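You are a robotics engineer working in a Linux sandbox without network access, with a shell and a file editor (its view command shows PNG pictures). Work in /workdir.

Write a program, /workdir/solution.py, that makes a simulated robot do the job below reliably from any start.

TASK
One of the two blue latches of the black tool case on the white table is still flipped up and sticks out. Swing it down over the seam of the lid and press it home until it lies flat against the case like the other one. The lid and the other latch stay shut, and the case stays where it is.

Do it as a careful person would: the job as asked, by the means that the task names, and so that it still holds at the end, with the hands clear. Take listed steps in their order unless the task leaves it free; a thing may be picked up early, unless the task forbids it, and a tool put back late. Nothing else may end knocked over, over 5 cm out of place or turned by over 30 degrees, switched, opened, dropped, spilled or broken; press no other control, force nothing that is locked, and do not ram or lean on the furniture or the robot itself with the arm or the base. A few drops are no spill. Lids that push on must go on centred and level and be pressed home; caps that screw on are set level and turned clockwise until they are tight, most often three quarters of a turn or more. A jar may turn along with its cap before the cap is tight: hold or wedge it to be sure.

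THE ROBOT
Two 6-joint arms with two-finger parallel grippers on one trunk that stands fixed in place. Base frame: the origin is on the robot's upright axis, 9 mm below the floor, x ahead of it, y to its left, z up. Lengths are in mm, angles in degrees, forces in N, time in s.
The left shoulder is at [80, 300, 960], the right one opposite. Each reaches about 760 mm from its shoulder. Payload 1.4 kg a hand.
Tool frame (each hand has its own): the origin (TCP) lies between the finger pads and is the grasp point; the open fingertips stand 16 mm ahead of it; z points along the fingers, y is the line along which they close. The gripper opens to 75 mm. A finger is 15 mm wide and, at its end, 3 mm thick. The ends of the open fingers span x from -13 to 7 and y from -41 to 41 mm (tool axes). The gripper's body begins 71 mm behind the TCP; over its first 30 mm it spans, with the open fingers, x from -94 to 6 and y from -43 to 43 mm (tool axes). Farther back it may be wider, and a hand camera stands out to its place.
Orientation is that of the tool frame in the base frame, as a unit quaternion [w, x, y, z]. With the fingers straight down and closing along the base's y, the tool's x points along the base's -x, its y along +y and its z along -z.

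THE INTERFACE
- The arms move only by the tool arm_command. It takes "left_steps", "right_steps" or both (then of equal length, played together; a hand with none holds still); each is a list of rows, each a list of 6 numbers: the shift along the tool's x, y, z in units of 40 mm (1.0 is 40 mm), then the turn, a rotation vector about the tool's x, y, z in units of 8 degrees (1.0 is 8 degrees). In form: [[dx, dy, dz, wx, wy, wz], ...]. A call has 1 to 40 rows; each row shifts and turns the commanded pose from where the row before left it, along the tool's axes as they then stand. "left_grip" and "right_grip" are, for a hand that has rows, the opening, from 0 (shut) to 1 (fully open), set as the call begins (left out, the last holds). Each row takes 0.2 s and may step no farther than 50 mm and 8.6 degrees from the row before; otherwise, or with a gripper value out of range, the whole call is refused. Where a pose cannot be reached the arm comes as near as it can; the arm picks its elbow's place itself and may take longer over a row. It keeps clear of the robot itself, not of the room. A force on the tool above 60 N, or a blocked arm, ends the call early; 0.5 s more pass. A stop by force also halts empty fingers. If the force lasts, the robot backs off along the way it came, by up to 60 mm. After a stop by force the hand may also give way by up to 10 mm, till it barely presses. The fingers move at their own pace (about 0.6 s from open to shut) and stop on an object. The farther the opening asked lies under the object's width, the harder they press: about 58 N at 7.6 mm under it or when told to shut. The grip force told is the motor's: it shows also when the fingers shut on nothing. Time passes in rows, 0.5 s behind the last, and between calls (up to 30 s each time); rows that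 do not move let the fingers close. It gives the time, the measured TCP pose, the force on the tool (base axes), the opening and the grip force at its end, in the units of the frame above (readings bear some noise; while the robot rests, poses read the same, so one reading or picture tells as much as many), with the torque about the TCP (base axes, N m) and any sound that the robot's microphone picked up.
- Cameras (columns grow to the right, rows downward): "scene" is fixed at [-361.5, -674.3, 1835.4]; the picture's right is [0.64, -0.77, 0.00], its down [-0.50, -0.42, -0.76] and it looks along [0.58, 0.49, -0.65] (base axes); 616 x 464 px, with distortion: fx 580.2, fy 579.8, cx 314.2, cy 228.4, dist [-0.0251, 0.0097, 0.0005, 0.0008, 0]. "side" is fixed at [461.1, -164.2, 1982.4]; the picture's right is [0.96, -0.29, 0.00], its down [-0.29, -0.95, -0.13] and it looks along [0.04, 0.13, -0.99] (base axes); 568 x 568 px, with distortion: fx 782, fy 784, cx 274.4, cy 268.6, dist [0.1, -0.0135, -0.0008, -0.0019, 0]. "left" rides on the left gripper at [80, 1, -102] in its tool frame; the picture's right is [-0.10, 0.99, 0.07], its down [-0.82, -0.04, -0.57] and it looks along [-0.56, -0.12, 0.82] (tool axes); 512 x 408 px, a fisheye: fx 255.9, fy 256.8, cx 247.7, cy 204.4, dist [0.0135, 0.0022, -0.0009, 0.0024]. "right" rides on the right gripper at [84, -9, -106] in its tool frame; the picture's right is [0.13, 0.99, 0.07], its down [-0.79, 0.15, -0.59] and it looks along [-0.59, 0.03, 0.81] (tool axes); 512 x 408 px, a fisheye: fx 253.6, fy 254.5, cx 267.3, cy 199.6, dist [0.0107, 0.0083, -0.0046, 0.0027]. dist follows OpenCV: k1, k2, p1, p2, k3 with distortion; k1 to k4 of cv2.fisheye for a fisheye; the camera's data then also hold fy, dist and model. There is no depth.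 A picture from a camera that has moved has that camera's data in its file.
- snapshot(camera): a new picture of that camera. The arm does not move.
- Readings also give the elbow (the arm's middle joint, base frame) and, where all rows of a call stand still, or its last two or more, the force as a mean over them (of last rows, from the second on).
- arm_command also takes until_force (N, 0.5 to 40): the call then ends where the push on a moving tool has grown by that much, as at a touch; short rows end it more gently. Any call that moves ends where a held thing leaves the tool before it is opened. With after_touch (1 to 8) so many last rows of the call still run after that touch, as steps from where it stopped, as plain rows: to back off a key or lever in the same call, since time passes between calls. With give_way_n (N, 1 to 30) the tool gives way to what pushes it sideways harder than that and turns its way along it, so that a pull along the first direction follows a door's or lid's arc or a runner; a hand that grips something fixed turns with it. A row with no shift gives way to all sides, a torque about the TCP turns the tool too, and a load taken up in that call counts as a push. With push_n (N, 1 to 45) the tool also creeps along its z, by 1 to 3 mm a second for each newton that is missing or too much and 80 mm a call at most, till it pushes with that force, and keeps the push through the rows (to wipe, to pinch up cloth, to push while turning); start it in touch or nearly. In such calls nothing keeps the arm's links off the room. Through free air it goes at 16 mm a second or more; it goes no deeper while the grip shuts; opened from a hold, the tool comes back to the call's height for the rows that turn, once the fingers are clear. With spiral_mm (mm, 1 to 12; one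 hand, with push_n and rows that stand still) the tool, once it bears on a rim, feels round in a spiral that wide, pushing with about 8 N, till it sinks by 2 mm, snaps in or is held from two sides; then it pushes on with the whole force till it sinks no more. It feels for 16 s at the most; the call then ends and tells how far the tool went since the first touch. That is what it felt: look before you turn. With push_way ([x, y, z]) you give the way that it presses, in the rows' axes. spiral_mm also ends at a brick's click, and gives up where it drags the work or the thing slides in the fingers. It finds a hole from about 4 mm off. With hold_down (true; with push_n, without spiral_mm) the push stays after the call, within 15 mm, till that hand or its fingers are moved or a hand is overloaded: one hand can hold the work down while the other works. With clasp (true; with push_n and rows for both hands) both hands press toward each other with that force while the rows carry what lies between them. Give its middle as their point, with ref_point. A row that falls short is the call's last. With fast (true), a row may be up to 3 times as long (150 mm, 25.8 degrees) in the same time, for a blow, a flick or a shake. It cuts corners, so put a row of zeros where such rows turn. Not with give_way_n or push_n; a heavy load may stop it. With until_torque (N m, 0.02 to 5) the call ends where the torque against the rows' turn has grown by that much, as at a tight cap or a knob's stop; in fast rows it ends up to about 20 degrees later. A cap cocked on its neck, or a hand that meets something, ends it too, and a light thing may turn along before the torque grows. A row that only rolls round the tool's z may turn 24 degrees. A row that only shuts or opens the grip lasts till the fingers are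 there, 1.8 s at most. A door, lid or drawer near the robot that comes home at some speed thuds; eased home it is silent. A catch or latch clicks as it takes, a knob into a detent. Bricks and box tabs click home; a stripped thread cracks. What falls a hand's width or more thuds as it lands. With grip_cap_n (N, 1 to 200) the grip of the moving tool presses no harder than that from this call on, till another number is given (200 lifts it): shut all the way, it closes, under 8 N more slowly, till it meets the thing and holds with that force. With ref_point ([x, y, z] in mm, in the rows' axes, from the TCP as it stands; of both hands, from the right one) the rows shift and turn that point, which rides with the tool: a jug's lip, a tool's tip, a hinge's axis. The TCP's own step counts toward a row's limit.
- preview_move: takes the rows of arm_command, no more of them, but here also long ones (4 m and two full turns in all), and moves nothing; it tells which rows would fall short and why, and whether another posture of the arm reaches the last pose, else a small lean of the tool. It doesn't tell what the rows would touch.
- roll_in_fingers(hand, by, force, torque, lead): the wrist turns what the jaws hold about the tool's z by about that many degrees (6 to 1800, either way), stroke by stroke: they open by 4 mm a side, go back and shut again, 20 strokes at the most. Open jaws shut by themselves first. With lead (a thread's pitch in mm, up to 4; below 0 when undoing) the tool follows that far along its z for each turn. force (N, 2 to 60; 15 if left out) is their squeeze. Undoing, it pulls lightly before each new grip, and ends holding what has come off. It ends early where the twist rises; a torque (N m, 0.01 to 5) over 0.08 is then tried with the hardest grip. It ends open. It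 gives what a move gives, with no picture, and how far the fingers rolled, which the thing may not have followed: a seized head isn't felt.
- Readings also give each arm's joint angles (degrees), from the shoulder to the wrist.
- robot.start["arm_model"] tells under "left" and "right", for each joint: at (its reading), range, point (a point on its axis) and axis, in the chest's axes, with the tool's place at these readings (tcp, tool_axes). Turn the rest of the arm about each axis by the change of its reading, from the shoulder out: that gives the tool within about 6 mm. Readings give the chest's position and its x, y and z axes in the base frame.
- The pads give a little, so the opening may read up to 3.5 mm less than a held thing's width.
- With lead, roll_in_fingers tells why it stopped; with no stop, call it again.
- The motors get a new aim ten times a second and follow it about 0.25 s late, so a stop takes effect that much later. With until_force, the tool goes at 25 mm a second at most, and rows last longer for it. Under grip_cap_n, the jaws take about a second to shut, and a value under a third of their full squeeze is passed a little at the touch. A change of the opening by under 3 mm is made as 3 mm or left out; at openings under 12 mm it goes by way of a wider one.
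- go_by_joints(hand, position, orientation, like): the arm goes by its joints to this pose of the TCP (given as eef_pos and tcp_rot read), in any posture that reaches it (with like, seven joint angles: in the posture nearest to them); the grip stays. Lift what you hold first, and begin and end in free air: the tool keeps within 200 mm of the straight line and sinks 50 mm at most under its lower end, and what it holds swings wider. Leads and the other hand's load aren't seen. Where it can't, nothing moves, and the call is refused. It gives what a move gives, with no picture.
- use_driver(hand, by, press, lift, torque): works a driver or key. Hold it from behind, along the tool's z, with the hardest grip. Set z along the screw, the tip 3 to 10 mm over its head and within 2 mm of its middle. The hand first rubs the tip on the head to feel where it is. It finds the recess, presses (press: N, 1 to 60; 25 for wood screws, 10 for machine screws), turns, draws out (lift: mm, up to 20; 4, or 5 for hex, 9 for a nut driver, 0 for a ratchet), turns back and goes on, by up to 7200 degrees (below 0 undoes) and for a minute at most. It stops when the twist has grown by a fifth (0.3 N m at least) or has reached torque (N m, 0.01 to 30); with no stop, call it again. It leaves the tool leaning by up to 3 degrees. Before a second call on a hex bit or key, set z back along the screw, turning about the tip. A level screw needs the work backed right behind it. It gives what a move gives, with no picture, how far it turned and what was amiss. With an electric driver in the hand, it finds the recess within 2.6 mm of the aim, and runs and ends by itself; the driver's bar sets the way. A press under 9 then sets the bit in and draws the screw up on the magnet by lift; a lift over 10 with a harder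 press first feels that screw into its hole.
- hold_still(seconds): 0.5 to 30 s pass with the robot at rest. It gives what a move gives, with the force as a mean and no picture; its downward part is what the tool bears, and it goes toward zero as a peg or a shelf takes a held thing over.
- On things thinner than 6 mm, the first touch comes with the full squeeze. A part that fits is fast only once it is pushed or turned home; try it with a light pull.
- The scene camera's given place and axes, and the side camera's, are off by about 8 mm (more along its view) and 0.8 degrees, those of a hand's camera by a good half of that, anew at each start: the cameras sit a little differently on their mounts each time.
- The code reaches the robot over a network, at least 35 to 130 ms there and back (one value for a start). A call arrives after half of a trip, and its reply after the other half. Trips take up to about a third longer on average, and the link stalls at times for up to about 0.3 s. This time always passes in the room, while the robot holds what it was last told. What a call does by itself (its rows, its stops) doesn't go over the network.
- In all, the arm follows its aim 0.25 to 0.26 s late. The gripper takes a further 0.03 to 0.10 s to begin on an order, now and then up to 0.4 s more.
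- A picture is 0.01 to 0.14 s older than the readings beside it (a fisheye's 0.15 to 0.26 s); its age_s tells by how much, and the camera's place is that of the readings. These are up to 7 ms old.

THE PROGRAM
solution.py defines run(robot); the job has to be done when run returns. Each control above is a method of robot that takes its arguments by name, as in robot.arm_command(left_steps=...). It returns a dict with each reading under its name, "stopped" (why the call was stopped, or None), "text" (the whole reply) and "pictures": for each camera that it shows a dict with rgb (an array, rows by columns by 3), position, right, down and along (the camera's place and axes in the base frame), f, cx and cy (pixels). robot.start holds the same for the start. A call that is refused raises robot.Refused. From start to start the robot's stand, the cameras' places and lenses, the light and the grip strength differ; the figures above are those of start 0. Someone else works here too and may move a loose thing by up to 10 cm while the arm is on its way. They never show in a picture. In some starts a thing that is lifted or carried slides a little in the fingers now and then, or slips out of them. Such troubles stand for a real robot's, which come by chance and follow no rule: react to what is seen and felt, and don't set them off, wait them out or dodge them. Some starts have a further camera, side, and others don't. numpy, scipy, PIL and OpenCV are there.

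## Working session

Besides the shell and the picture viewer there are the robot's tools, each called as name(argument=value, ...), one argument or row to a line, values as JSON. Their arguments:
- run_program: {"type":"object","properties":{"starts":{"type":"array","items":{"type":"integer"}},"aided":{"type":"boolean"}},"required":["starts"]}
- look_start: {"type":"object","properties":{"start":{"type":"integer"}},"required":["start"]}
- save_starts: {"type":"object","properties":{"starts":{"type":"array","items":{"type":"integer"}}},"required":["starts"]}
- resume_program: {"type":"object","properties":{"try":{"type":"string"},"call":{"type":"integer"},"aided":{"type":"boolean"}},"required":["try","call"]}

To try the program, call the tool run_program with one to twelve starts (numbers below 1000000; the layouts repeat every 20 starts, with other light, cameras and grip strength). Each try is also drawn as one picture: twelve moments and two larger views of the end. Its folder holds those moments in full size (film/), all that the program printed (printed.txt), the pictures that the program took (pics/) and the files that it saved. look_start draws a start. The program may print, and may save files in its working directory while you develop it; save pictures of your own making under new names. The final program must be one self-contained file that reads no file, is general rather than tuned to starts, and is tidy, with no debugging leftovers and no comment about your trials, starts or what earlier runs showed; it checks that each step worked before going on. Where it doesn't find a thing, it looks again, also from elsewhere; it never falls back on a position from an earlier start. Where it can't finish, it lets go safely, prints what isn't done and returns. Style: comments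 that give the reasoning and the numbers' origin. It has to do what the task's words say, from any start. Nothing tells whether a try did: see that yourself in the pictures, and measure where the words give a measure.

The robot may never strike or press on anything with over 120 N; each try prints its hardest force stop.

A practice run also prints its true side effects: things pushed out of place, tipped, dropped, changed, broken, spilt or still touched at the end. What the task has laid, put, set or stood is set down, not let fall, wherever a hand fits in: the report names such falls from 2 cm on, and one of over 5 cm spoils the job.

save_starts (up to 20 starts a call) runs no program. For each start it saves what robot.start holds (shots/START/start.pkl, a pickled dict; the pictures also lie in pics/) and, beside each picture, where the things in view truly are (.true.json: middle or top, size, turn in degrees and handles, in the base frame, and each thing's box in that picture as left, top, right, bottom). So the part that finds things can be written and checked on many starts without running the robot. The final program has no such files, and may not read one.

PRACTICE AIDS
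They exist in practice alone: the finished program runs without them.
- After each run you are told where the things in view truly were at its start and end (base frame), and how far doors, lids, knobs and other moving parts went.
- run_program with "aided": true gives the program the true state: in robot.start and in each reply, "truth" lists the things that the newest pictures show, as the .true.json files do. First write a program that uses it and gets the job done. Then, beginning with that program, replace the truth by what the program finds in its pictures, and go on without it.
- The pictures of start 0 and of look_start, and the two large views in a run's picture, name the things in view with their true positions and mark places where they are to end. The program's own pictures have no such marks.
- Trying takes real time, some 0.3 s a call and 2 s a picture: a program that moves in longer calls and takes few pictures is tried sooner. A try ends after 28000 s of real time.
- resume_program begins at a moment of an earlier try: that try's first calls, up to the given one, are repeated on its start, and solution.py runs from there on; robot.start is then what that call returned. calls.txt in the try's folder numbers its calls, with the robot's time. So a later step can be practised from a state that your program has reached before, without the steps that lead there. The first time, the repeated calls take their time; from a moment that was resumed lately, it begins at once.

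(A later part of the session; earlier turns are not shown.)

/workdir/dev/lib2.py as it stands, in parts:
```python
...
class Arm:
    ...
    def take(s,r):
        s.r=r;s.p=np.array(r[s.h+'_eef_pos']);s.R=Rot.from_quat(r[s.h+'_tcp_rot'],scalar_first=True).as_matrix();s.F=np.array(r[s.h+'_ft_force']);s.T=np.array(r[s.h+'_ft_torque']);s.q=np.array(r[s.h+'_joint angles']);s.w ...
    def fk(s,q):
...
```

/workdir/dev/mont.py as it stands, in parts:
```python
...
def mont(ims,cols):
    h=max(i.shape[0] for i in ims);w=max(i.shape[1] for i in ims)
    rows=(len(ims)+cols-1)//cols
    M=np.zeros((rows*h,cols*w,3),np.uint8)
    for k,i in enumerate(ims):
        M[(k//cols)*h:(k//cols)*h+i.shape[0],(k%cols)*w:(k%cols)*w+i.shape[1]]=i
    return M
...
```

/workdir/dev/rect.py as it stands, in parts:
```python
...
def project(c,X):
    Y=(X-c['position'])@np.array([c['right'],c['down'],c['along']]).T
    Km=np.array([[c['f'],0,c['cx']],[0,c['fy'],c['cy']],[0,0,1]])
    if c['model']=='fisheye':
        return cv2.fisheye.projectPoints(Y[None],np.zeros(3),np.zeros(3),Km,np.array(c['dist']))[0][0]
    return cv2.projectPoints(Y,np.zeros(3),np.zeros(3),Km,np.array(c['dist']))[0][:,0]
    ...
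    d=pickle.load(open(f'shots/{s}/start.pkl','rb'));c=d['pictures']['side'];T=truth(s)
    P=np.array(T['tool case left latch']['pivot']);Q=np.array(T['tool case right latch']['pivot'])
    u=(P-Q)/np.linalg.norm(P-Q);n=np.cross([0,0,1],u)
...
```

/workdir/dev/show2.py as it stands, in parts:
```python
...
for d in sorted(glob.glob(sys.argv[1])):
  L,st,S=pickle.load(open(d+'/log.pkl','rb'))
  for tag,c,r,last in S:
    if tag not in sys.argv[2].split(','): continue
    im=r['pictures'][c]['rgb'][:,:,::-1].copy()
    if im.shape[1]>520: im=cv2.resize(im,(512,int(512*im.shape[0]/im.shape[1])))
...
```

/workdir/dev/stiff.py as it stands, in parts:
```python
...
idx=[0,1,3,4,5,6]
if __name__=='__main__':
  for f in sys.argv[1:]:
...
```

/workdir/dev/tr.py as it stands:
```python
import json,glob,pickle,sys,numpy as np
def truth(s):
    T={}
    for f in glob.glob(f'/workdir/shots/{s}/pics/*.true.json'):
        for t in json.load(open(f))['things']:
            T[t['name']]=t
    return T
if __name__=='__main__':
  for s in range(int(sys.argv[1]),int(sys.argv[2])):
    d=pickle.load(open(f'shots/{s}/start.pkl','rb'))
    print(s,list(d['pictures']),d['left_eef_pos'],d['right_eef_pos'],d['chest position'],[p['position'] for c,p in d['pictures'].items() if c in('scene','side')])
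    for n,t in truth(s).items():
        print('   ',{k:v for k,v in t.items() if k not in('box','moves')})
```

View /workdir/dev/z.png

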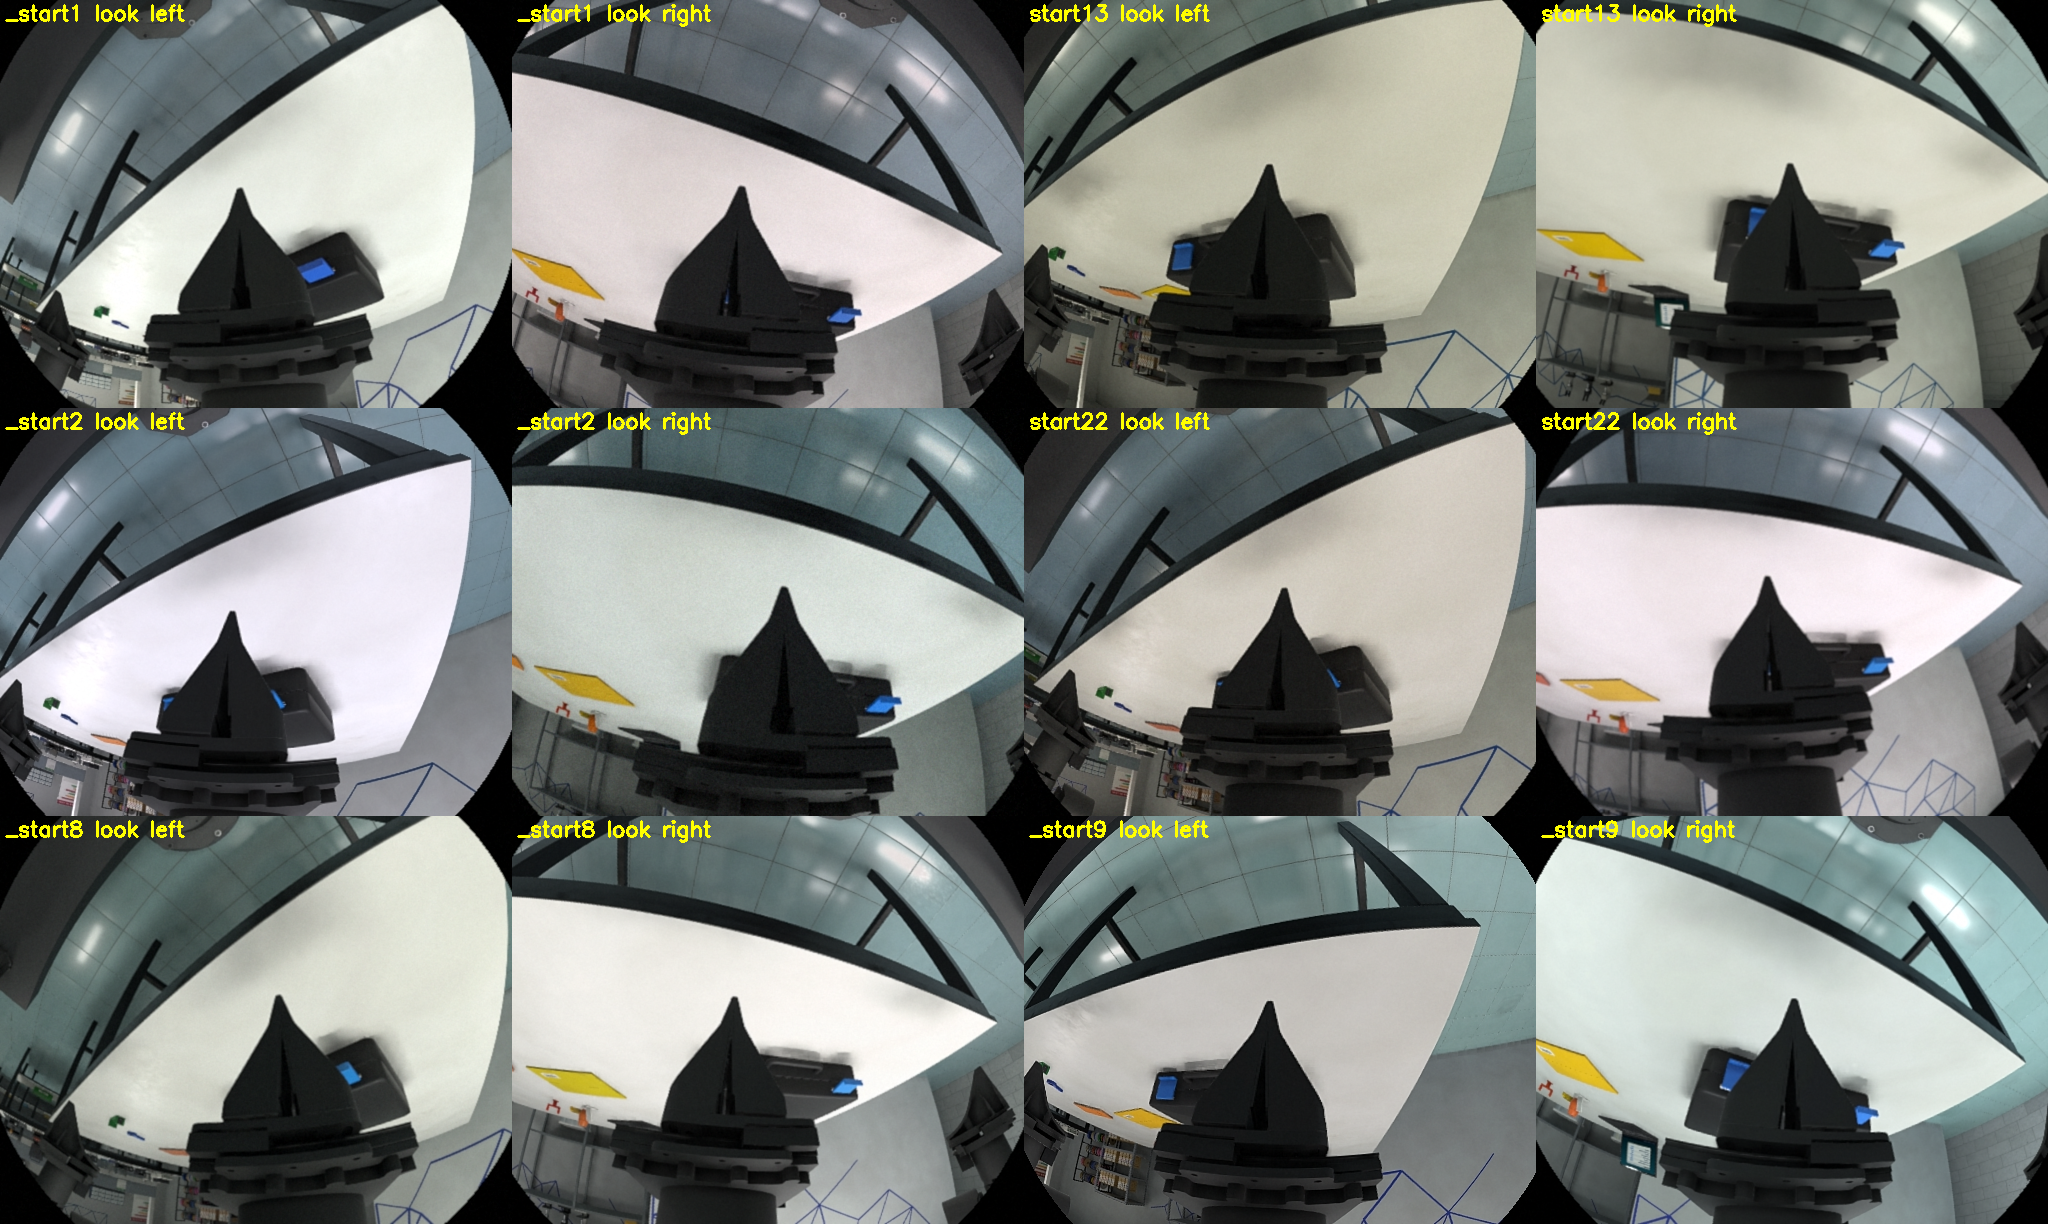

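```bash
cd /workdir; cat > dev/vis.py <<'EOF'
import itertools
from dataclasses import dataclass, field, replace
import cv2
import numpy as np
from scipy.optimize import least_squares
from scipy.spatial.transform import Rotation as Rot

SIDE = {"left": 1, "right": -1}
LATCH_Y = 120.0
LATCH_BOXES = np.array([[[1.2, -25, 0.6], [52.3, 25, 4.6]], [[48.5, -25, 0.6], [52.3, 25, 15.3]]])

def turn(axis, degrees):
    return Rot.from_euler(axis, degrees, degrees=True).as_matrix()

@dataclass
class Case:
    origin: np.ndarray
    yaw: float
    angles: dict
    tilt: np.ndarray = field(default_factory=lambda: np.zeros(2))
    misfit: float = 0.0
    def point(self, xyz):
        return self.origin + turn("z", self.yaw) @ xyz

def latch_axes(angle):
    s, c = np.sin(np.radians(angle)), np.cos(np.radians(angle))
    return np.array([[-s, 0, -c], [0, 1, 0], [-c, 0, s]])

def pixel_rays(pic, pixels):
    lens = np.array([[pic["f"], 0, pic["cx"]], [0, pic.get("fy", pic["f"]), pic["cy"]], [0, 0, 1]])
    model = cv2.fisheye if pic.get("model") == "fisheye" else cv2
    xy = model.undistortPoints(pixels[:, None].astype(float), lens, np.array(pic.get("dist", np.zeros(4))))[:, 0]
    rays = np.c_[xy, np.ones(len(xy))] @ np.array([pic["right"], pic["down"], pic["along"]])
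    return rays / np.linalg.norm(rays, axis=1, keepdims=True)

def blue_outlines(pic):
    red, green, blue = cv2.split(cv2.GaussianBlur(pic["rgb"].astype(np.float32), (0, 0), 0.7))
    excess = blue - red
    core = (excess > 35) & (excess > 0.5 * blue) & (blue - green > 0.15 * excess)
    near = np.ones((5, 5), np.uint8)
    core = cv2.morphologyEx(core.astype(np.uint8), cv2.MORPH_OPEN, np.ones((3, 3), np.uint8))
    level = cv2.blur(excess * core, (7, 7)) / np.maximum(cv2.blur(core.astype(np.float32), (7, 7)), 1e-3)
    mask = cv2.dilate(core, near) & (excess > 0.5 * level)
    out = []
    for c in cv2.findContours(mask, cv2.RETR_EXTERNAL, cv2.CHAIN_APPROX_NONE)[0]:
        if cv2.contourArea(c) < 80: continue
        c = c[:, 0]
        h, w = mask.shape
        c = c[(c.min(1) > 1) & (c[:, 0] < w - 2) & (c[:, 1] < h - 2)]
        c = c[::max(1, len(c) // 80)]
        if len(c) > 20: out.append((pixel_rays(pic, c), c))
    return out

def outline_gap(eye, rays, boxes=None):
    gaps = []
    for low, high in (LATCH_BOXES if boxes is None else boxes):
        o, half = eye - (low + high) / 2, (high - low) / 2
        i, j = [1, 2, 0], [2, 0, 1]
        g = (np.abs(o[i] * rays[:, j] - o[j] * rays[:, i]) - half[i] * np.abs(rays[:, j]) - half[j] * np.abs(rays[:, i])) / np.hypot(rays[:, i], rays[:, j])
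        gaps.append(g.max(1) / np.linalg.norm(o))
    return np.min(gaps, 0)

def gaps(x, pic, tip, seen, boxes=None):
    lean = Rot.from_rotvec([x[4], x[5], 0], degrees=True).as_matrix()
    eye = tip + lean @ (pic["position"] - tip)
    Rc = turn("z", x[3])
    out = []
    for k, name in enumerate(SIDE):
        if name in seen:
            to = latch_axes(x[6 + k]) @ Rc.T
            out.append(pic["f"] * outline_gap(to @ (eye - x[:3] - Rc[:, 1] * SIDE[name] * LATCH_Y), seen[name] @ (to @ lean).T, boxes) + x[8])
    return out

def fit(pic, tip, seen, guess, sig=(300, 300, 300, 30, 3, 3, 60, 60, .3), boxes=None):
    x0 = np.r_[guess.origin, guess.yaw, guess.tilt, guess.angles["left"], guess.angles["right"], 0.4]
    x = x0
    for soft in (6, 1):
        def res(x):
            g = np.concatenate(gaps(x, pic, tip, seen, boxes))
            return np.r_[0.7*np.sign(g) * soft * np.sqrt(np.log1p((g / soft) ** 2)), (x - x0) / sig]
        x = least_squares(res, x, x_scale=[3, 3, 3, 1, 1, 1, 3, 3, .3], max_nfev=40, ftol=1e-4).x
    c = Case(x[:3], x[3], dict(zip(SIDE, x[6:8])), x[4:6], max(np.percentile(np.abs(g), 70) for g in gaps(x, pic, tip, seen, boxes)))
    c.x = x
    return c
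EOF
cat > dev/t1.py <<'EOF'
import sys,glob,pickle,time;sys.path.insert(0,'dev')
from vis import *
np.set_printoptions(precision=1,suppress=True,linewidth=220)
def data(pat,tags):
  for d in sorted(sum([glob.glob(p) for p in pat.split(',')],[])):
    L,st,S=pickle.load(open(d+'/log.pkl','rb'))
    for tag,c,r,last in S:
        if c not in SIDE or tag not in tags: continue
        pic=r['pictures'][c]
        t=[t for t in last['truth'] if 'left' in t['name']]
        if not t: continue
        t=t[0];yaw=np.degrees(np.arctan2(-t['axis'][0],t['axis'][1]))
        true=Case(np.array(t['pivot'])-turn('z',yaw)@[0,120,0],yaw,dict(left=t['now'],right=0))
        R=Rot.from_quat(last[c+'_tcp_rot'],scalar_first=True).as_matrix();p=np.array(last[c+'_eef_pos'])
        O=blue_outlines(pic);seen={};px={}
        for k in SIDE:
            m=true.point(np.array([0,SIDE[k]*120,0])+latch_axes(true.angles[k]).T@[28,0,4])-pic['position'];m/=np.linalg.norm(m)
            b=[(np.degrees(np.arccos(m@o.mean(0)/np.linalg.norm(o.mean(0)))),i) for i,(o,_) in enumerate(O)]
            if b and min(b)[0]<14: seen[k],px[k]=O[min(b)[1]]
        yield d,tag,c,pic,p,R,true,seen,px,O
if __name__=='__main__':
  from mont import mont
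  ims=[]
  for d,tag,c,pic,p,R,true,seen,px,O in data(sys.argv[1],sys.argv[2].split(',')):
    if not seen: print(d,tag,c,'none');continue
    t=time.time();f=fit(pic,p,seen,true)
    print(d[5:],tag,c,len(O),list(seen),turn('z',-true.yaw)@(f.origin-true.origin),'yaw %.1f'%(f.yaw-true.yaw),'tilt',f.tilt,'ang',f.x[6:8],true.angles['left'],'sw %.2f mis %.2f t %.2f'%(f.x[8],f.misfit,time.time()-t))
    for k,g in zip([k for k in SIDE if k in seen],gaps(f.x,pic,p,seen)):
        c0=px[k].mean(0).astype(int)-55;im=cv2.warpAffine(pic['rgb'][:,:,::-1].copy(),np.array([[3,0,-3*c0[0]+1],[0,3,-3*c0[1]+1.]]),(330,330))
        gy,gx=np.mgrid[:330,:330];Q=np.c_[(gx.ravel()-1)/3+c0[0],(gy.ravel()-1)/3+c0[1]]
        G=gaps(np.r_[f.x[:8],0],pic,p,{k:pixel_rays(pic,Q)})[0].reshape(330,330)
        im[np.abs(G)<.17]=(0,0,255)
        for q in px[k]: cv2.circle(im,tuple(int(v) for v in 3*(q-c0)+1),1,(0,255,0),-1)
        cv2.putText(im,f'{d[-7:]} {tag} {c}',(3,14),0,.5,(0,255,255));ims.append(im)
  cv2.imwrite('dev/z.png',mont(ims[:24],6))
EOF
python dev/t1.py 'runs/011*' far,mid,away
```

```text
011_start1 far left 3 ['left', 'right'] [19.8  3.  15.1] yaw 2.3 tilt [1.4 0.2] ang [76.  -1.9] 80.0 sw 0.01 mis 0.34 t 0.03
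011_start1 far right 3 ['left', 'right'] [ 6.8 -4.   4.7] yaw -0.6 tilt [-2.9 -0.2] ang [78.1 -0.5] 80.0 sw 0.20 mis 0.42 t 0.02
011_start1 mid left 3 ['left', 'right'] [16.6 -4.4 14.9] yaw 1.6 tilt [1.2 0.1] ang [75.8 -2.2] 80.0 sw 0.13 mis 0.36 t 0.03
011_start1 mid right 3 ['left', 'right'] [ 8.2 -6.   4. ] yaw -1.3 tilt [-2.5 -0.1] ang [78.  -0.9] 80.0 sw 0.20 mis 0.48 t 0.02
011_start1 away left 3 ['left', 'right'] [14.1  2.2 20.5] yaw 2.0 tilt [0.5 0.1] ang [ 0.2 -1.7] -0.0 sw -0.03 mis 0.36 t 0.02
011_start1 away right 3 ['left', 'right'] [ 2.4 -1.5  5.4] yaw -1.2 tilt [-2.6 -0.1] ang [-0.2 -0.2] -0.0 sw 0.32 mis 0.36 t 0.02
011_start13 far left 3 ['left', 'right'] [-0.3  3.2  2.5] yaw -0.7 tilt [ 0.8 -0. ] ang [76.8 -5.3] 80.0 sw 0.34 mis 0.32 t 0.02
011_start13 far right 2 ['left', 'right'] [ 3.1  2.9 -9.9] yaw 0.7 tilt [ 1.8 -0. ] ang [79.1 -1. ] 80.0 sw 0.13 mis 0.43 t 0.02
011_start13 mid left 2 ['left'] [-0.6 -0.3  2.6] yaw -0.7 tilt [ 0.3 -0. ] ang [77.  0.] 80.0 sw 0.29 mis 0.33 t 0.01
011_start13 mid right 2 ['left', 'right'] [ 7.9 -0.4 -7.4] yaw 0.6 tilt [ 1.7 -0. ] ang [79.6  1.5] 80.0 sw 0.13 mis 0.40 t 0.02
011_start13 away left 2 ['left'] [-10.    3.2   8. ] yaw -1.5 tilt [ 0.2 -0. ] ang [-1.  0.] -0.0 sw 0.39 mis 0.33 t 0.02
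011_start13 away right 2 ['left', 'right'] [ 2.1  4.  -8. ] yaw 1.5 tilt [ 1.4 -0. ] ang [-0.  2.] -0.0 sw 0.14 mis 0.43 t 0.02
011_start2 far left 3 ['left', 'right'] [ 16.9 -13.9  31.1] yaw -1.7 tilt [-0.5  0.3] ang [-45.4  -3.2] 80.0 sw -0.25 mis 3.11 t 0.05
011_start2 far right 2 ['left', 'right'] [-1.  10.2  4.4] yaw 0.7 tilt [1.4 0.1] ang [78.1  1.1] 80.0 sw -0.02 mis 0.42 t 0.02
011_start2 mid left 3 ['left', 'right'] [  7.2   1.3 -13.7] yaw -5.1 tilt [10.  -0.4] ang [127.  -28.5] 80.0 sw 0.21 mis 2.81 t 0.06
011_start2 mid right 2 ['left', 'right'] [-0.1  7.3  5.2] yaw 0.1 tilt [1.7 0.1] ang [78.1 -0.4] 80.0 sw 0.01 mis 0.35 t 0.02
011_start2 away left 3 ['left', 'right'] [ -9.2  20.6 -26.8] yaw 3.2 tilt [11.9  0.2] ang [158.6 -13. ] -0.0 sw -0.32 mis 2.29 t 0.05
011_start2 away right 2 ['left', 'right'] [-2.9  9.7  6.8] yaw 0.6 tilt [1.3 0. ] ang [-0.9  0.3] -0.0 sw 0.11 mis 0.38 t 0.02
011_start22 far left 3 ['left', 'right'] [ 8.7 -8.3  0.4] yaw 5.5 tilt [4.5 1.2] ang [-108.3   -9.3] 80.0 sw -0.75 mis 1.31 t 0.03
011_start22 far right 3 ['left', 'right'] [13.5  0.8 -7. ] yaw 0.5 tilt [0.7 0. ] ang [78.   1.5] 80.0 sw 0.05 mis 0.36 t 0.02
011_start22 mid left 3 ['left', 'right'] [ 7.1 -5.  25.5] yaw -1.1 tilt [1.  0.1] ang [72.7 -7.2] 80.0 sw 0.45 mis 0.82 t 0.05
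011_start22 mid right 3 ['left', 'right'] [12.8 -2.4 -6.6] yaw -0.0 tilt [0.4 0. ] ang [77.7 -3.3] 80.0 sw 0.32 mis 0.91 t 0.03
011_start22 away left 3 ['left', 'right'] [  0.7  21.7 -32.2] yaw 2.1 tilt [12.3  1.3] ang [-199.2  -12.4] -0.0 sw -0.16 mis 2.20 t 0.04
011_start22 away right 3 ['left', 'right'] [10.4  2.1 -5.8] yaw 0.9 tilt [0.5 0. ] ang [-1.2  0.8] -0.0 sw 0.13 mis 0.40 t 0.02
011_start8 far left 3 ['left', 'right'] [ 1.  -6.8 22.8] yaw -1.0 tilt [-0.5 -0. ] ang [73.5 -3.8] 80.0 sw 0.06 mis 0.35 t 0.03
011_start8 far right 3 ['left', 'right'] [15.6 -8.8 -3.8] yaw -1.9 tilt [0.6 0. ] ang [77.5  0.6] 80.0 sw 0.13 mis 0.40 t 0.02
011_start8 mid left 3 ['left', 'right'] [ -1.8 -10.2  19.2] yaw -1.5 tilt [-0.1  0. ] ang [73.9 -4.9] 80.0 sw 0.05 mis 0.35 t 0.02
011_start8 mid right 3 ['left', 'right'] [15.7 -8.7 -4.4] yaw -2.1 tilt [1.2 0.1] ang [77.8 -0.2] 80.0 sw 0.14 mis 0.41 t 0.02
011_start8 away left 3 ['left', 'right'] [-12.3  19.  -40.9] yaw 2.4 tilt [11.   2.1] ang [-198.4  -10.3] -0.0 sw -0.22 mis 2.25 t 0.06
011_start8 away right 3 ['left', 'right'] [11.8 -7.  -3.3] yaw -1.1 tilt [0.8 0.1] ang [-2.3 -0.6] -0.0 sw 0.06 mis 0.38 t 0.02
011_start9 far left 3 ['left', 'right'] [-2.  -8.1  7.7] yaw -3.6 tilt [-2.7  0.5] ang [75.3 -3.1] 80.0 sw 0.27 mis 0.30 t 0.02
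011_start9 far right 3 ['left', 'right'] [-0.7  6.4 29.1] yaw -0.0 tilt [-2.9  0.3] ang [74.9 -3.6] 80.0 sw 0.16 mis 0.39 t 0.03
011_start9 mid left 3 ['left', 'right'] [-3.8 -8.5  6.3] yaw -3.8 tilt [-3.2  0.6] ang [75.  -3.3] 80.0 sw 0.45 mis 0.82 t 0.04
011_start9 mid right 2 ['left', 'right'] [-11.8   3.9  32.8] yaw 1.9 tilt [-4.7  0.4] ang [-19.7  -6.7] 80.0 sw 0.49 mis 2.98 t 0.14
011_start9 away left 3 ['left', 'right'] [-4.5 -9.7  9.3] yaw -4.0 tilt [-3.5  1. ] ang [12.7 -2.3] -0.0 sw 0.35 mis 0.36 t 0.03
011_start9 away right 2 ['left', 'right'] [-5.4  6.2 26.9] yaw 0.1 tilt [-3.   1.5] ang [-361.8   -2. ] -0.0 sw 0.17 mis 0.38 t 0.05
```

View /workdir/dev/z.png

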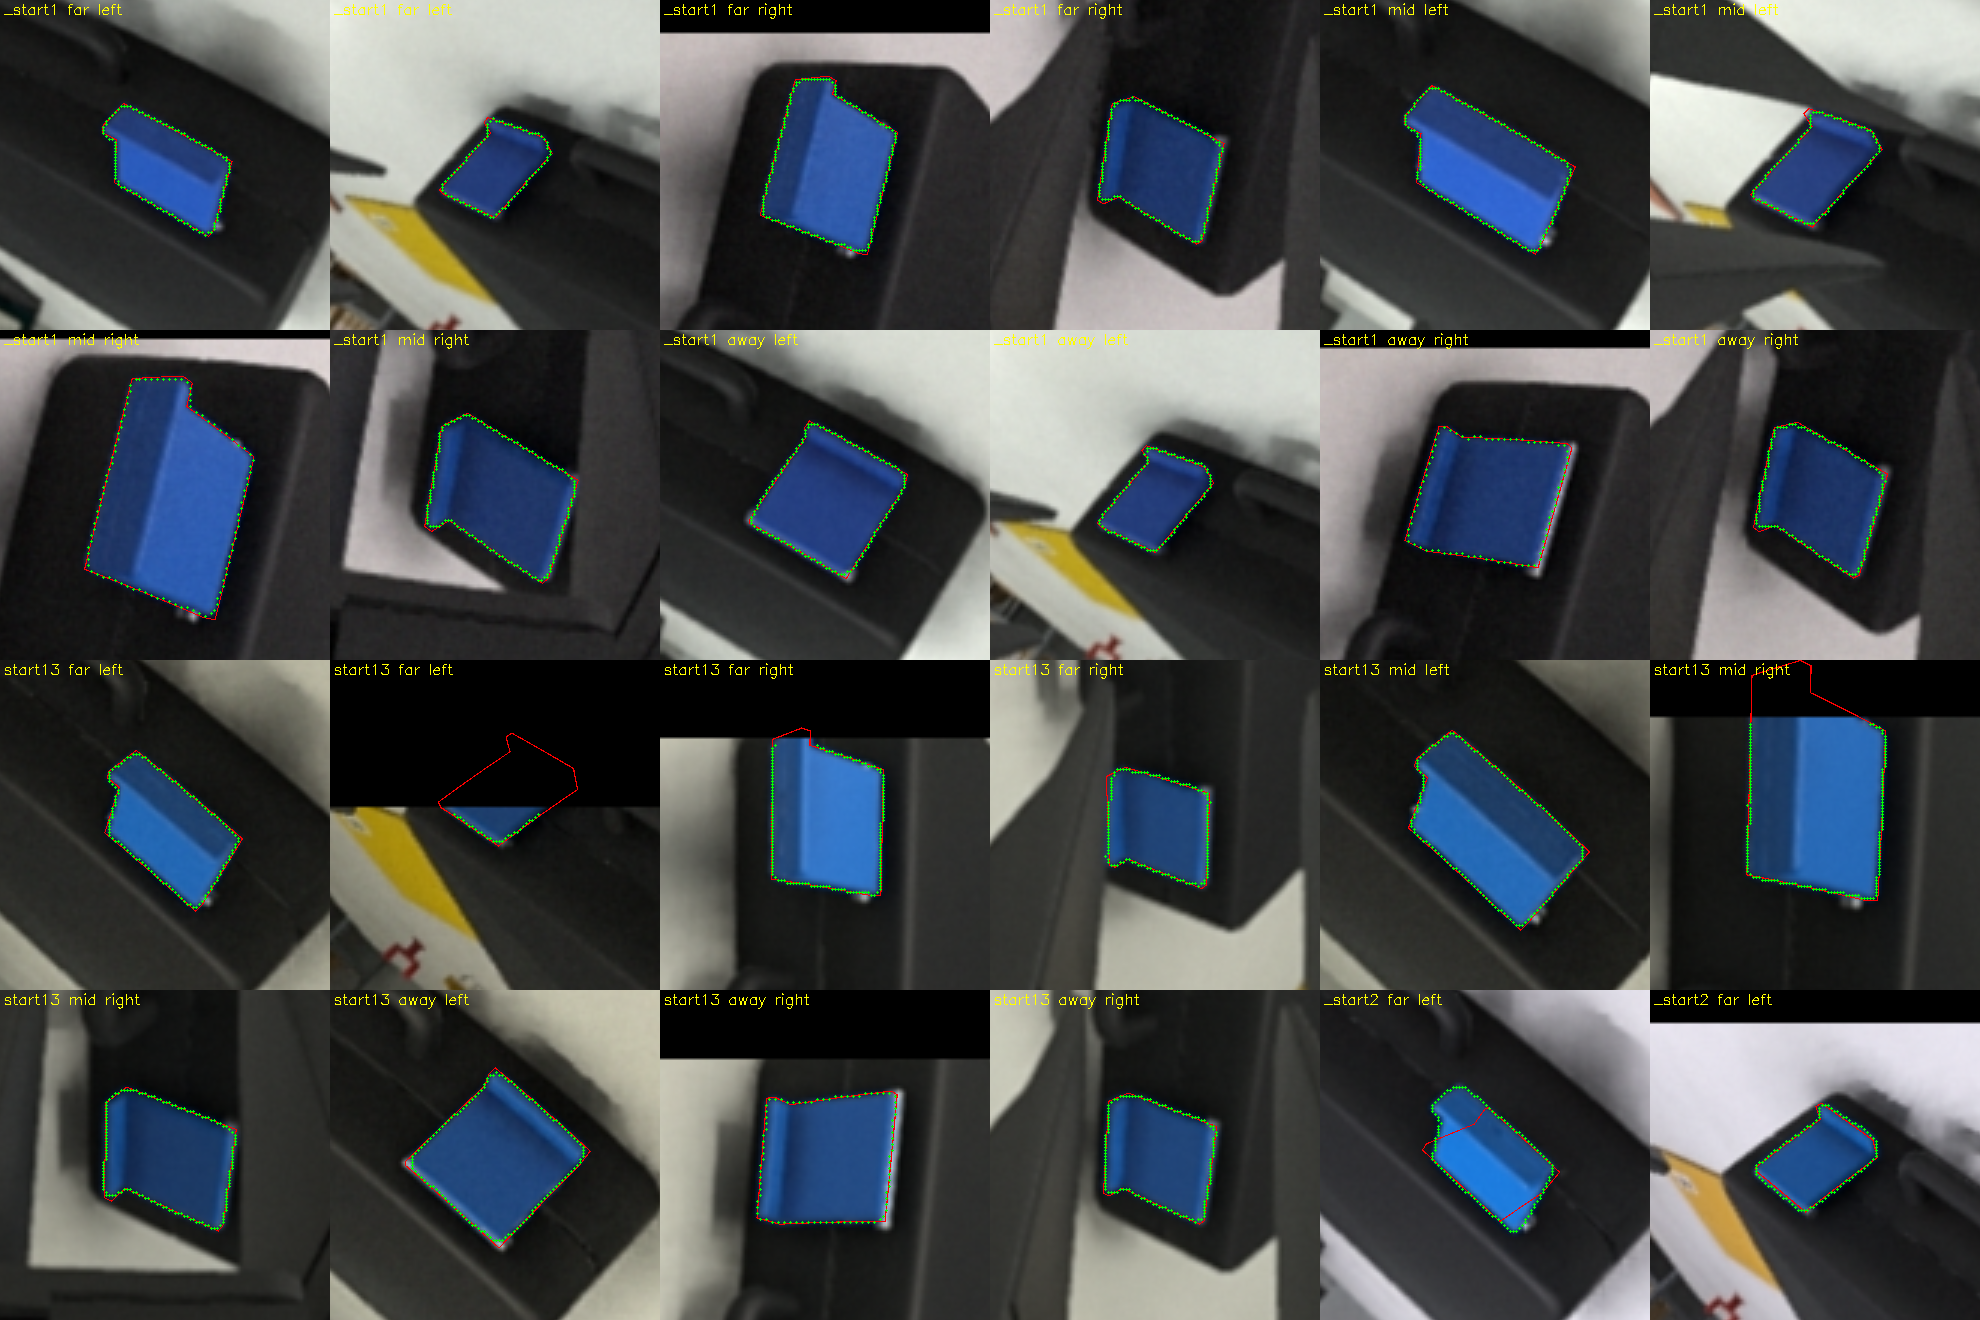

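```bash
cd /workdir; python - <<'EOF'
s=open('dev/vis.py').read()
s=s[:s.index('def fit(')]+'''def fit(pic, tip, seen, guess, sig=(300, 300, 300, 30, 3, 3, 60, .1, .3), boxes=None):
    x0 = np.r_[guess.origin, guess.yaw, guess.tilt, guess.angles["left"], guess.angles["right"], 0.2]
    x = x0.copy()
    sh=[]
    for k,r in seen.items():
        m=guess.point(np.array([0,SIDE[k]*120,0])+latch_axes(guess.angles[k]).T@[30,0,5])-pic['position']
        d=r.mean(0);d/=np.linalg.norm(d)
        sh.append(d*(d@m)-m)
    x[:3]+=np.mean(sh,0)
    for soft,free in ((8,5),(3,9), (1,9)):
        def res(y):
            y=np.r_[y,x[free:]]
            g = np.concatenate(gaps(y, pic, tip, seen, boxes))
            return np.r_[0.7*np.sign(g) * np.sqrt(np.log1p((g / soft) ** 2)), (y - x0) / sig]
        x[:free] = least_squares(res, x[:free], x_scale=[3, 3, 3, 1, 1, 1, 3, 3, .3][:free], max_nfev=40, ftol=1e-4).x
    c = Case(x[:3], x[3], dict(zip(SIDE, x[6:8])), x[4:6], max(np.percentile(np.abs(g), 70) for g in gaps(x, pic, tip, seen, boxes)))
    c.x = x
    return c
'''
open('dev/vis.py','w').write(s)
EOF
python dev/t1.py 'runs/011*' far,mid,away,over
cat > dev/t2.py <<'EOF'
from t1 import *
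from scipy.sparse import lil_matrix
obs=[]
for d,tag,c,pic,p,R,true,seen,px,O in data('runs/011*,runs/010*',['far','mid','away']):
    if len(seen)<2: continue
    f=fit(pic,p,seen,true)
    if f.misfit<.6: obs.append((pic,p,seen,f.x,true))
print(len(obs))
def B(D):
    w,s0,L,h0,h1,ls,lh,lw,le=D
    return np.array([[[s0,-w,h0],[L,w,h1]],[[ls,-lw,h0],[le,lw,lh]]])
D0=np.array([25,1.2,52.3,.6,4.6,48.5,15.3,25,52.3])
def res(v,split=False):
    out=[]
    for k,(pic,p,seen,x,true) in enumerate(obs):
        y=v[9+7*k:16+7*k]
        out.append(np.concatenate(gaps(np.r_[y[:6],true.angles['left'],0,y[6]],pic,p,seen,B(v[:9]))))
    return out if split else np.concatenate(out)
v0=np.r_[D0,np.concatenate([np.r_[o[3][:6],o[3][8]] for o in obs])]
r=res(v0,True);J=lil_matrix((sum(map(len,r)),len(v0)));J[:,:9]=1;i=0
for k,q in enumerate(r): J[i:i+len(q),9+7*k:16+7*k]=1;i+=len(q)
from scipy.optimize._numdiff import approx_derivative
s=least_squares(res,v0,jac=lambda v:approx_derivative(res,v,sparsity=J).toarray(),loss='soft_l1',f_scale=.5,x_scale='jac',max_nfev=25)
np.set_printoptions(precision=2)
print(s.x[:9],res(v0).std(),s.fun.std(),s.x[15::7].mean(),s.x[15::7].std())
EOF
python dev/t2.py
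```

```text
011_start1 far left 3 ['left', 'right'] [18.7  2.9 11.4] yaw 2.3 tilt [1.3 1.3] ang [77.1 -0. ] 80.0 sw -0.04 mis 0.34 t 0.03
011_start1 far right 3 ['left', 'right'] [ 6.1 -4.   3.3] yaw -0.6 tilt [-2.9  0.3] ang [78.7 -0. ] 80.0 sw 0.17 mis 0.42 t 0.03
011_start1 mid left 3 ['left', 'right'] [15.4 -4.5 11.6] yaw 1.7 tilt [1.  1.7] ang [77.3 -0. ] 80.0 sw 0.09 mis 0.35 t 0.03
011_start1 mid right 3 ['left', 'right'] [ 7.9 -6.   2.4] yaw -1.3 tilt [-2.5  0.7] ang [78.9 -0. ] 80.0 sw 0.17 mis 0.47 t 0.03
011_start1 over left 2 ['left'] [16.7 -7.6 14.6] yaw 2.6 tilt [0.8 0.1] ang [75.8  0. ] 80.0 sw 0.12 mis 0.36 t 0.01
011_start1 away left 3 ['left', 'right'] [13.1  2.1 17.1] yaw 2.0 tilt [0.4 1.1] ang [ 0.8 -0. ] -0.0 sw -0.08 mis 0.36 t 0.03
011_start1 away right 3 ['left', 'right'] [ 1.9 -1.5  4.6] yaw -1.2 tilt [-2.6  0.2] ang [-0.2 -0. ] -0.0 sw 0.28 mis 0.36 t 0.02
011_start13 far left 3 ['left', 'right'] [0.8 2.6 0.8] yaw -0.8 tilt [0.8 0.3] ang [77.3 -0. ] 80.0 sw 0.18 mis 0.34 t 0.02
011_start13 far right 2 ['left', 'right'] [  1.6   3.  -12.4] yaw 0.7 tilt [1.9 0.9] ang [80.1 -0. ] 80.0 sw 0.10 mis 0.44 t 0.02
011_start13 mid left 2 ['left'] [ 0.8 -0.6  2.1] yaw -0.7 tilt [ 0.2 -0. ] ang [77.2  0. ] 80.0 sw 0.12 mis 0.31 t 0.02
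011_start13 mid right 2 ['left', 'right'] [ 8.3 -0.5 -5.1] yaw 0.6 tilt [ 1.7 -1.2] ang [78.6  0. ] 80.0 sw 0.09 mis 0.39 t 0.03
011_start13 over left 2 ['left'] [ 1.7 -0.4  1.9] yaw -0.7 tilt [0.2 0. ] ang [77.  0.] 80.0 sw 0.20 mis 0.33 t 0.01
011_start13 away left 2 ['left'] [-6.8  2.6  6.9] yaw -1.5 tilt [ 0.1 -0. ] ang [-0.7  0. ] -0.0 sw 0.19 mis 0.32 t 0.01
011_start13 away right 2 ['left', 'right'] [ 3.7  4.1 -4.5] yaw 1.4 tilt [ 1.4 -1.3] ang [-1.6  0. ] -0.0 sw 0.09 mis 0.42 t 0.03
011_start2 far left 3 ['left', 'right'] [ 1.1 -0.7 24.4] yaw -0.4 tilt [0.4 2.2] ang [75. -0.] 80.0 sw -0.02 mis 0.37 t 0.03
011_start2 far right 2 ['left', 'right'] [ 0.1 10.2  6.3] yaw 0.6 tilt [ 1.5 -0.6] ang [77.5  0. ] 80.0 sw -0.06 mis 0.41 t 0.03
011_start2 mid left 3 ['left', 'right'] [-6.4 -4.7 16.8] yaw -0.6 tilt [0.7 5.5] ang [78.5 -0. ] 80.0 sw 0.23 mis 0.70 t 0.03
011_start2 mid right 2 ['left', 'right'] [-0.3  7.3  4.5] yaw 0.1 tilt [1.6 0.5] ang [78.6 -0. ] 80.0 sw -0.02 mis 0.36 t 0.02
011_start2 over left 2 ['left'] [-0.8 -5.1 22.8] yaw 0.0 tilt [0.2 0. ] ang [73.2  0. ] 80.0 sw 0.13 mis 0.32 t 0.02
011_start2 away left 3 ['left', 'right'] [-3.8 -2.3 27.7] yaw 0.5 tilt [-0.4  2.6] ang [ 2. -0.] -0.0 sw -0.07 mis 0.33 t 0.02
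011_start2 away right 2 ['left', 'right'] [-2.8  9.6  7.1] yaw 0.7 tilt [ 1.2 -0.1] ang [-1.3  0. ] -0.0 sw 0.07 mis 0.36 t 0.02
011_start22 far left 3 ['left', 'right'] [11.1 -2.8 22.1] yaw -0.9 tilt [0.5 2.4] ang [75.1 -0. ] 80.0 sw 0.10 mis 0.33 t 0.03
011_start22 far right 3 ['left', 'right'] [15.   0.9 -4.2] yaw 0.5 tilt [ 0.8 -0.9] ang [77.2  0. ] 80.0 sw 0.00 mis 0.36 t 0.02
011_start22 mid left 3 ['left', 'right'] [ 3.4 -5.  15. ] yaw -1.0 tilt [0.8 5.2] ang [77.9 -0. ] 80.0 sw 0.34 mis 0.70 t 0.04
011_start22 mid right 3 ['left', 'right'] [ 12.   -2.3 -11. ] yaw 0.0 tilt [0.4 2.2] ang [80. -0.] 80.0 sw 0.25 mis 0.86 t 0.03
011_start22 over left 2 ['left'] [ 8.7 -6.  20.9] yaw -0.7 tilt [0.5 0. ] ang [72.9  0. ] 80.0 sw 0.19 mis 0.33 t 0.02
011_start22 away left 3 ['left', 'right'] [ 6.2 -3.2 25.8] yaw 0.1 tilt [-0.1  2.6] ang [-3.2 -0. ] -0.0 sw 0.03 mis 0.31 t 0.02
011_start22 away right 3 ['left', 'right'] [11.   2.2 -4.5] yaw 0.9 tilt [ 0.6 -0.4] ang [-1.9  0. ] -0.0 sw 0.10 mis 0.40 t 0.03
011_start8 far left 3 ['left', 'right'] [-1.7 -6.9 15.7] yaw -1.0 tilt [-0.7  2.3] ang [75.8 -0. ] 80.0 sw 0.01 mis 0.35 t 0.03
011_start8 far right 3 ['left', 'right'] [16.1 -8.7 -3. ] yaw -1.9 tilt [ 0.6 -0.2] ang [77.3  0. ] 80.0 sw 0.10 mis 0.40 t 0.03
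011_start8 mid left 3 ['left', 'right'] [ -4.9 -10.1  12.4] yaw -1.4 tilt [-0.4  3.5] ang [77.4 -0. ] 80.0 sw 0.02 mis 0.34 t 0.03
011_start8 mid right 3 ['left', 'right'] [15.6 -8.7 -4.9] yaw -2.1 tilt [1.2 0.3] ang [78.2 -0. ] 80.0 sw 0.11 mis 0.42 t 0.02
011_start8 over left 2 ['left'] [  0.5 -10.7  15. ] yaw -0.7 tilt [-0.4 -0. ] ang [73.4  0. ] 80.0 sw 0.16 mis 0.43 t 0.02
011_start8 away left 3 ['left', 'right'] [-4.3 -7.9 17.1] yaw -0.7 tilt [-1.1  2.4] ang [-3. -0.] -0.0 sw -0.15 mis 0.35 t 0.03
011_start8 away right 3 ['left', 'right'] [10.8 -7.  -5. ] yaw -1.1 tilt [0.8 0.7] ang [-1.8 -0. ] -0.0 sw 0.03 mis 0.37 t 0.02
011_start9 far left 3 ['left', 'right'] [-3.8 -8.4  2.9] yaw -3.7 tilt [-2.5  1.9] ang [76.8 -0. ] 80.0 sw 0.19 mis 0.31 t 0.03
011_start9 far right 3 ['left', 'right'] [-3.9  6.2 21.2] yaw -0.0 tilt [-2.6  3.3] ang [77.9 -0. ] 80.0 sw 0.15 mis 0.38 t 0.02
011_start9 mid left 3 ['left', 'right'] [-5.  -8.7  2.6] yaw -3.9 tilt [-2.9  2.1] ang [76.8 -0. ] 80.0 sw 0.30 mis 0.82 t 0.04
011_start9 mid right 2 ['left', 'right'] [-4.1  1.4 18.4] yaw -0.1 tilt [-2.5  5.4] ang [80.6 -0. ] 80.0 sw 0.26 mis 0.73 t 0.03
011_start9 over left 2 ['left'] [92.7 10.9 -8.1] yaw 6.0 tilt [-5.5  0.1] ang [54.4  0. ] 80.0 sw 0.17 mis 0.82 t 0.05
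011_start9 away left 3 ['left', 'right'] [ -7.7 -10.5   8.9] yaw -2.7 tilt [-3.8  1.6] ang [-4. -0.] -0.0 sw 0.11 mis 0.31 t 0.04
011_start9 away right 2 ['left', 'right'] [-6.9  5.8 23.3] yaw 0.3 tilt [-2.8  3. ] ang [-1. -0.] -0.0 sw 0.15 mis 0.37 t 0.03
50
[24.3  -2.11 45.49 -0.01  5.24 43.99 13.7  24.01 48.26] 0.7279352648518663 0.34198652260146833 -0.3102150436936559 0.12228377517365635
```

```bash
cd /workdir; python - <<'EOF'
s=open('dev/t2.py').read()
s=s.replace("return np.array([[[s0,-w,h0],[L,w,h1]],[[ls,-lw,h0],[le,lw,lh]]])","return np.array([[[s0,-w,h0],[L,w,h1]],[[ls,-w,h0],[L,w,lh]]])")
s+='''
for k,o in enumerate(obs[:0]): print(s.x[9+7*k:16+7*k])
'''
open('dev/t2.py','w').write(s)
EOF
python dev/t2.py; python - <<'EOF'
import sys; sys.path.insert(0,'/workdir/dev')
from tr import *
for s in range(20):
  for k in (0,20,40):
    T=truth(s+k)
    if 'tool case right latch' in T:
        a,b=T['tool case left latch'],T['tool case right latch']
        print(s,np.linalg.norm(np.subtract(a['pivot'],b['pivot'])).round(1),np.subtract(b['centre'],b['pivot']),np.subtract(b['handles'][0],b['pivot']));break
EOF
```

```text
50
[ 23.93  -1.09  48.57  -0.1    5.    45.05  13.36 -96.58 779.9 ] 0.7279352648518663 0.34212889192099577 -0.5543634829404579 0.13757742783705978
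0 239.6 [ -3.   0. -27.] [ -7.   0. -44.]
1 239.7 [ -3.  -1. -27.] [ -7.  -1. -44.]
2 239.4 [ -3.   0. -27.] [ -7.  -1. -44.]
3 239.5 [ -3.   0. -26.] [ -7.   1. -44.]
5 240.0 [ -3.   0. -27.] [ -7.   0. -44.]
7 240.1 [ -3.   0. -26.] [ -7.  -1. -44.]
8 240.3 [ -3.   0. -27.] [ -7.   0. -44.]
9 239.3 [ -3.   0. -27.] [ -7.   0. -44.]
10 239.5 [ -2.   0. -26.] [ -7.   0. -44.]
11 240.0 [ -3.   0. -26.] [ -7.   0. -44.]
12 239.7 [ -2.   0. -26.] [ -7.   0. -44.]
14 240.2 [ -3.   0. -26.] [ -7.   0. -44.]
15 240.0 [ -3.   0. -27.] [ -7.   0. -44.]
16 239.8 [ -3.   0. -27.] [ -7.   0. -44.]
17 240.1 [ -3.   0. -27.] [ -7.   0. -44.]
18 240.2 [ -3.   0. -26.] [ -7.   1. -44.]
19 239.4 [ -3.   0. -26.] [ -7.   0. -44.]
```

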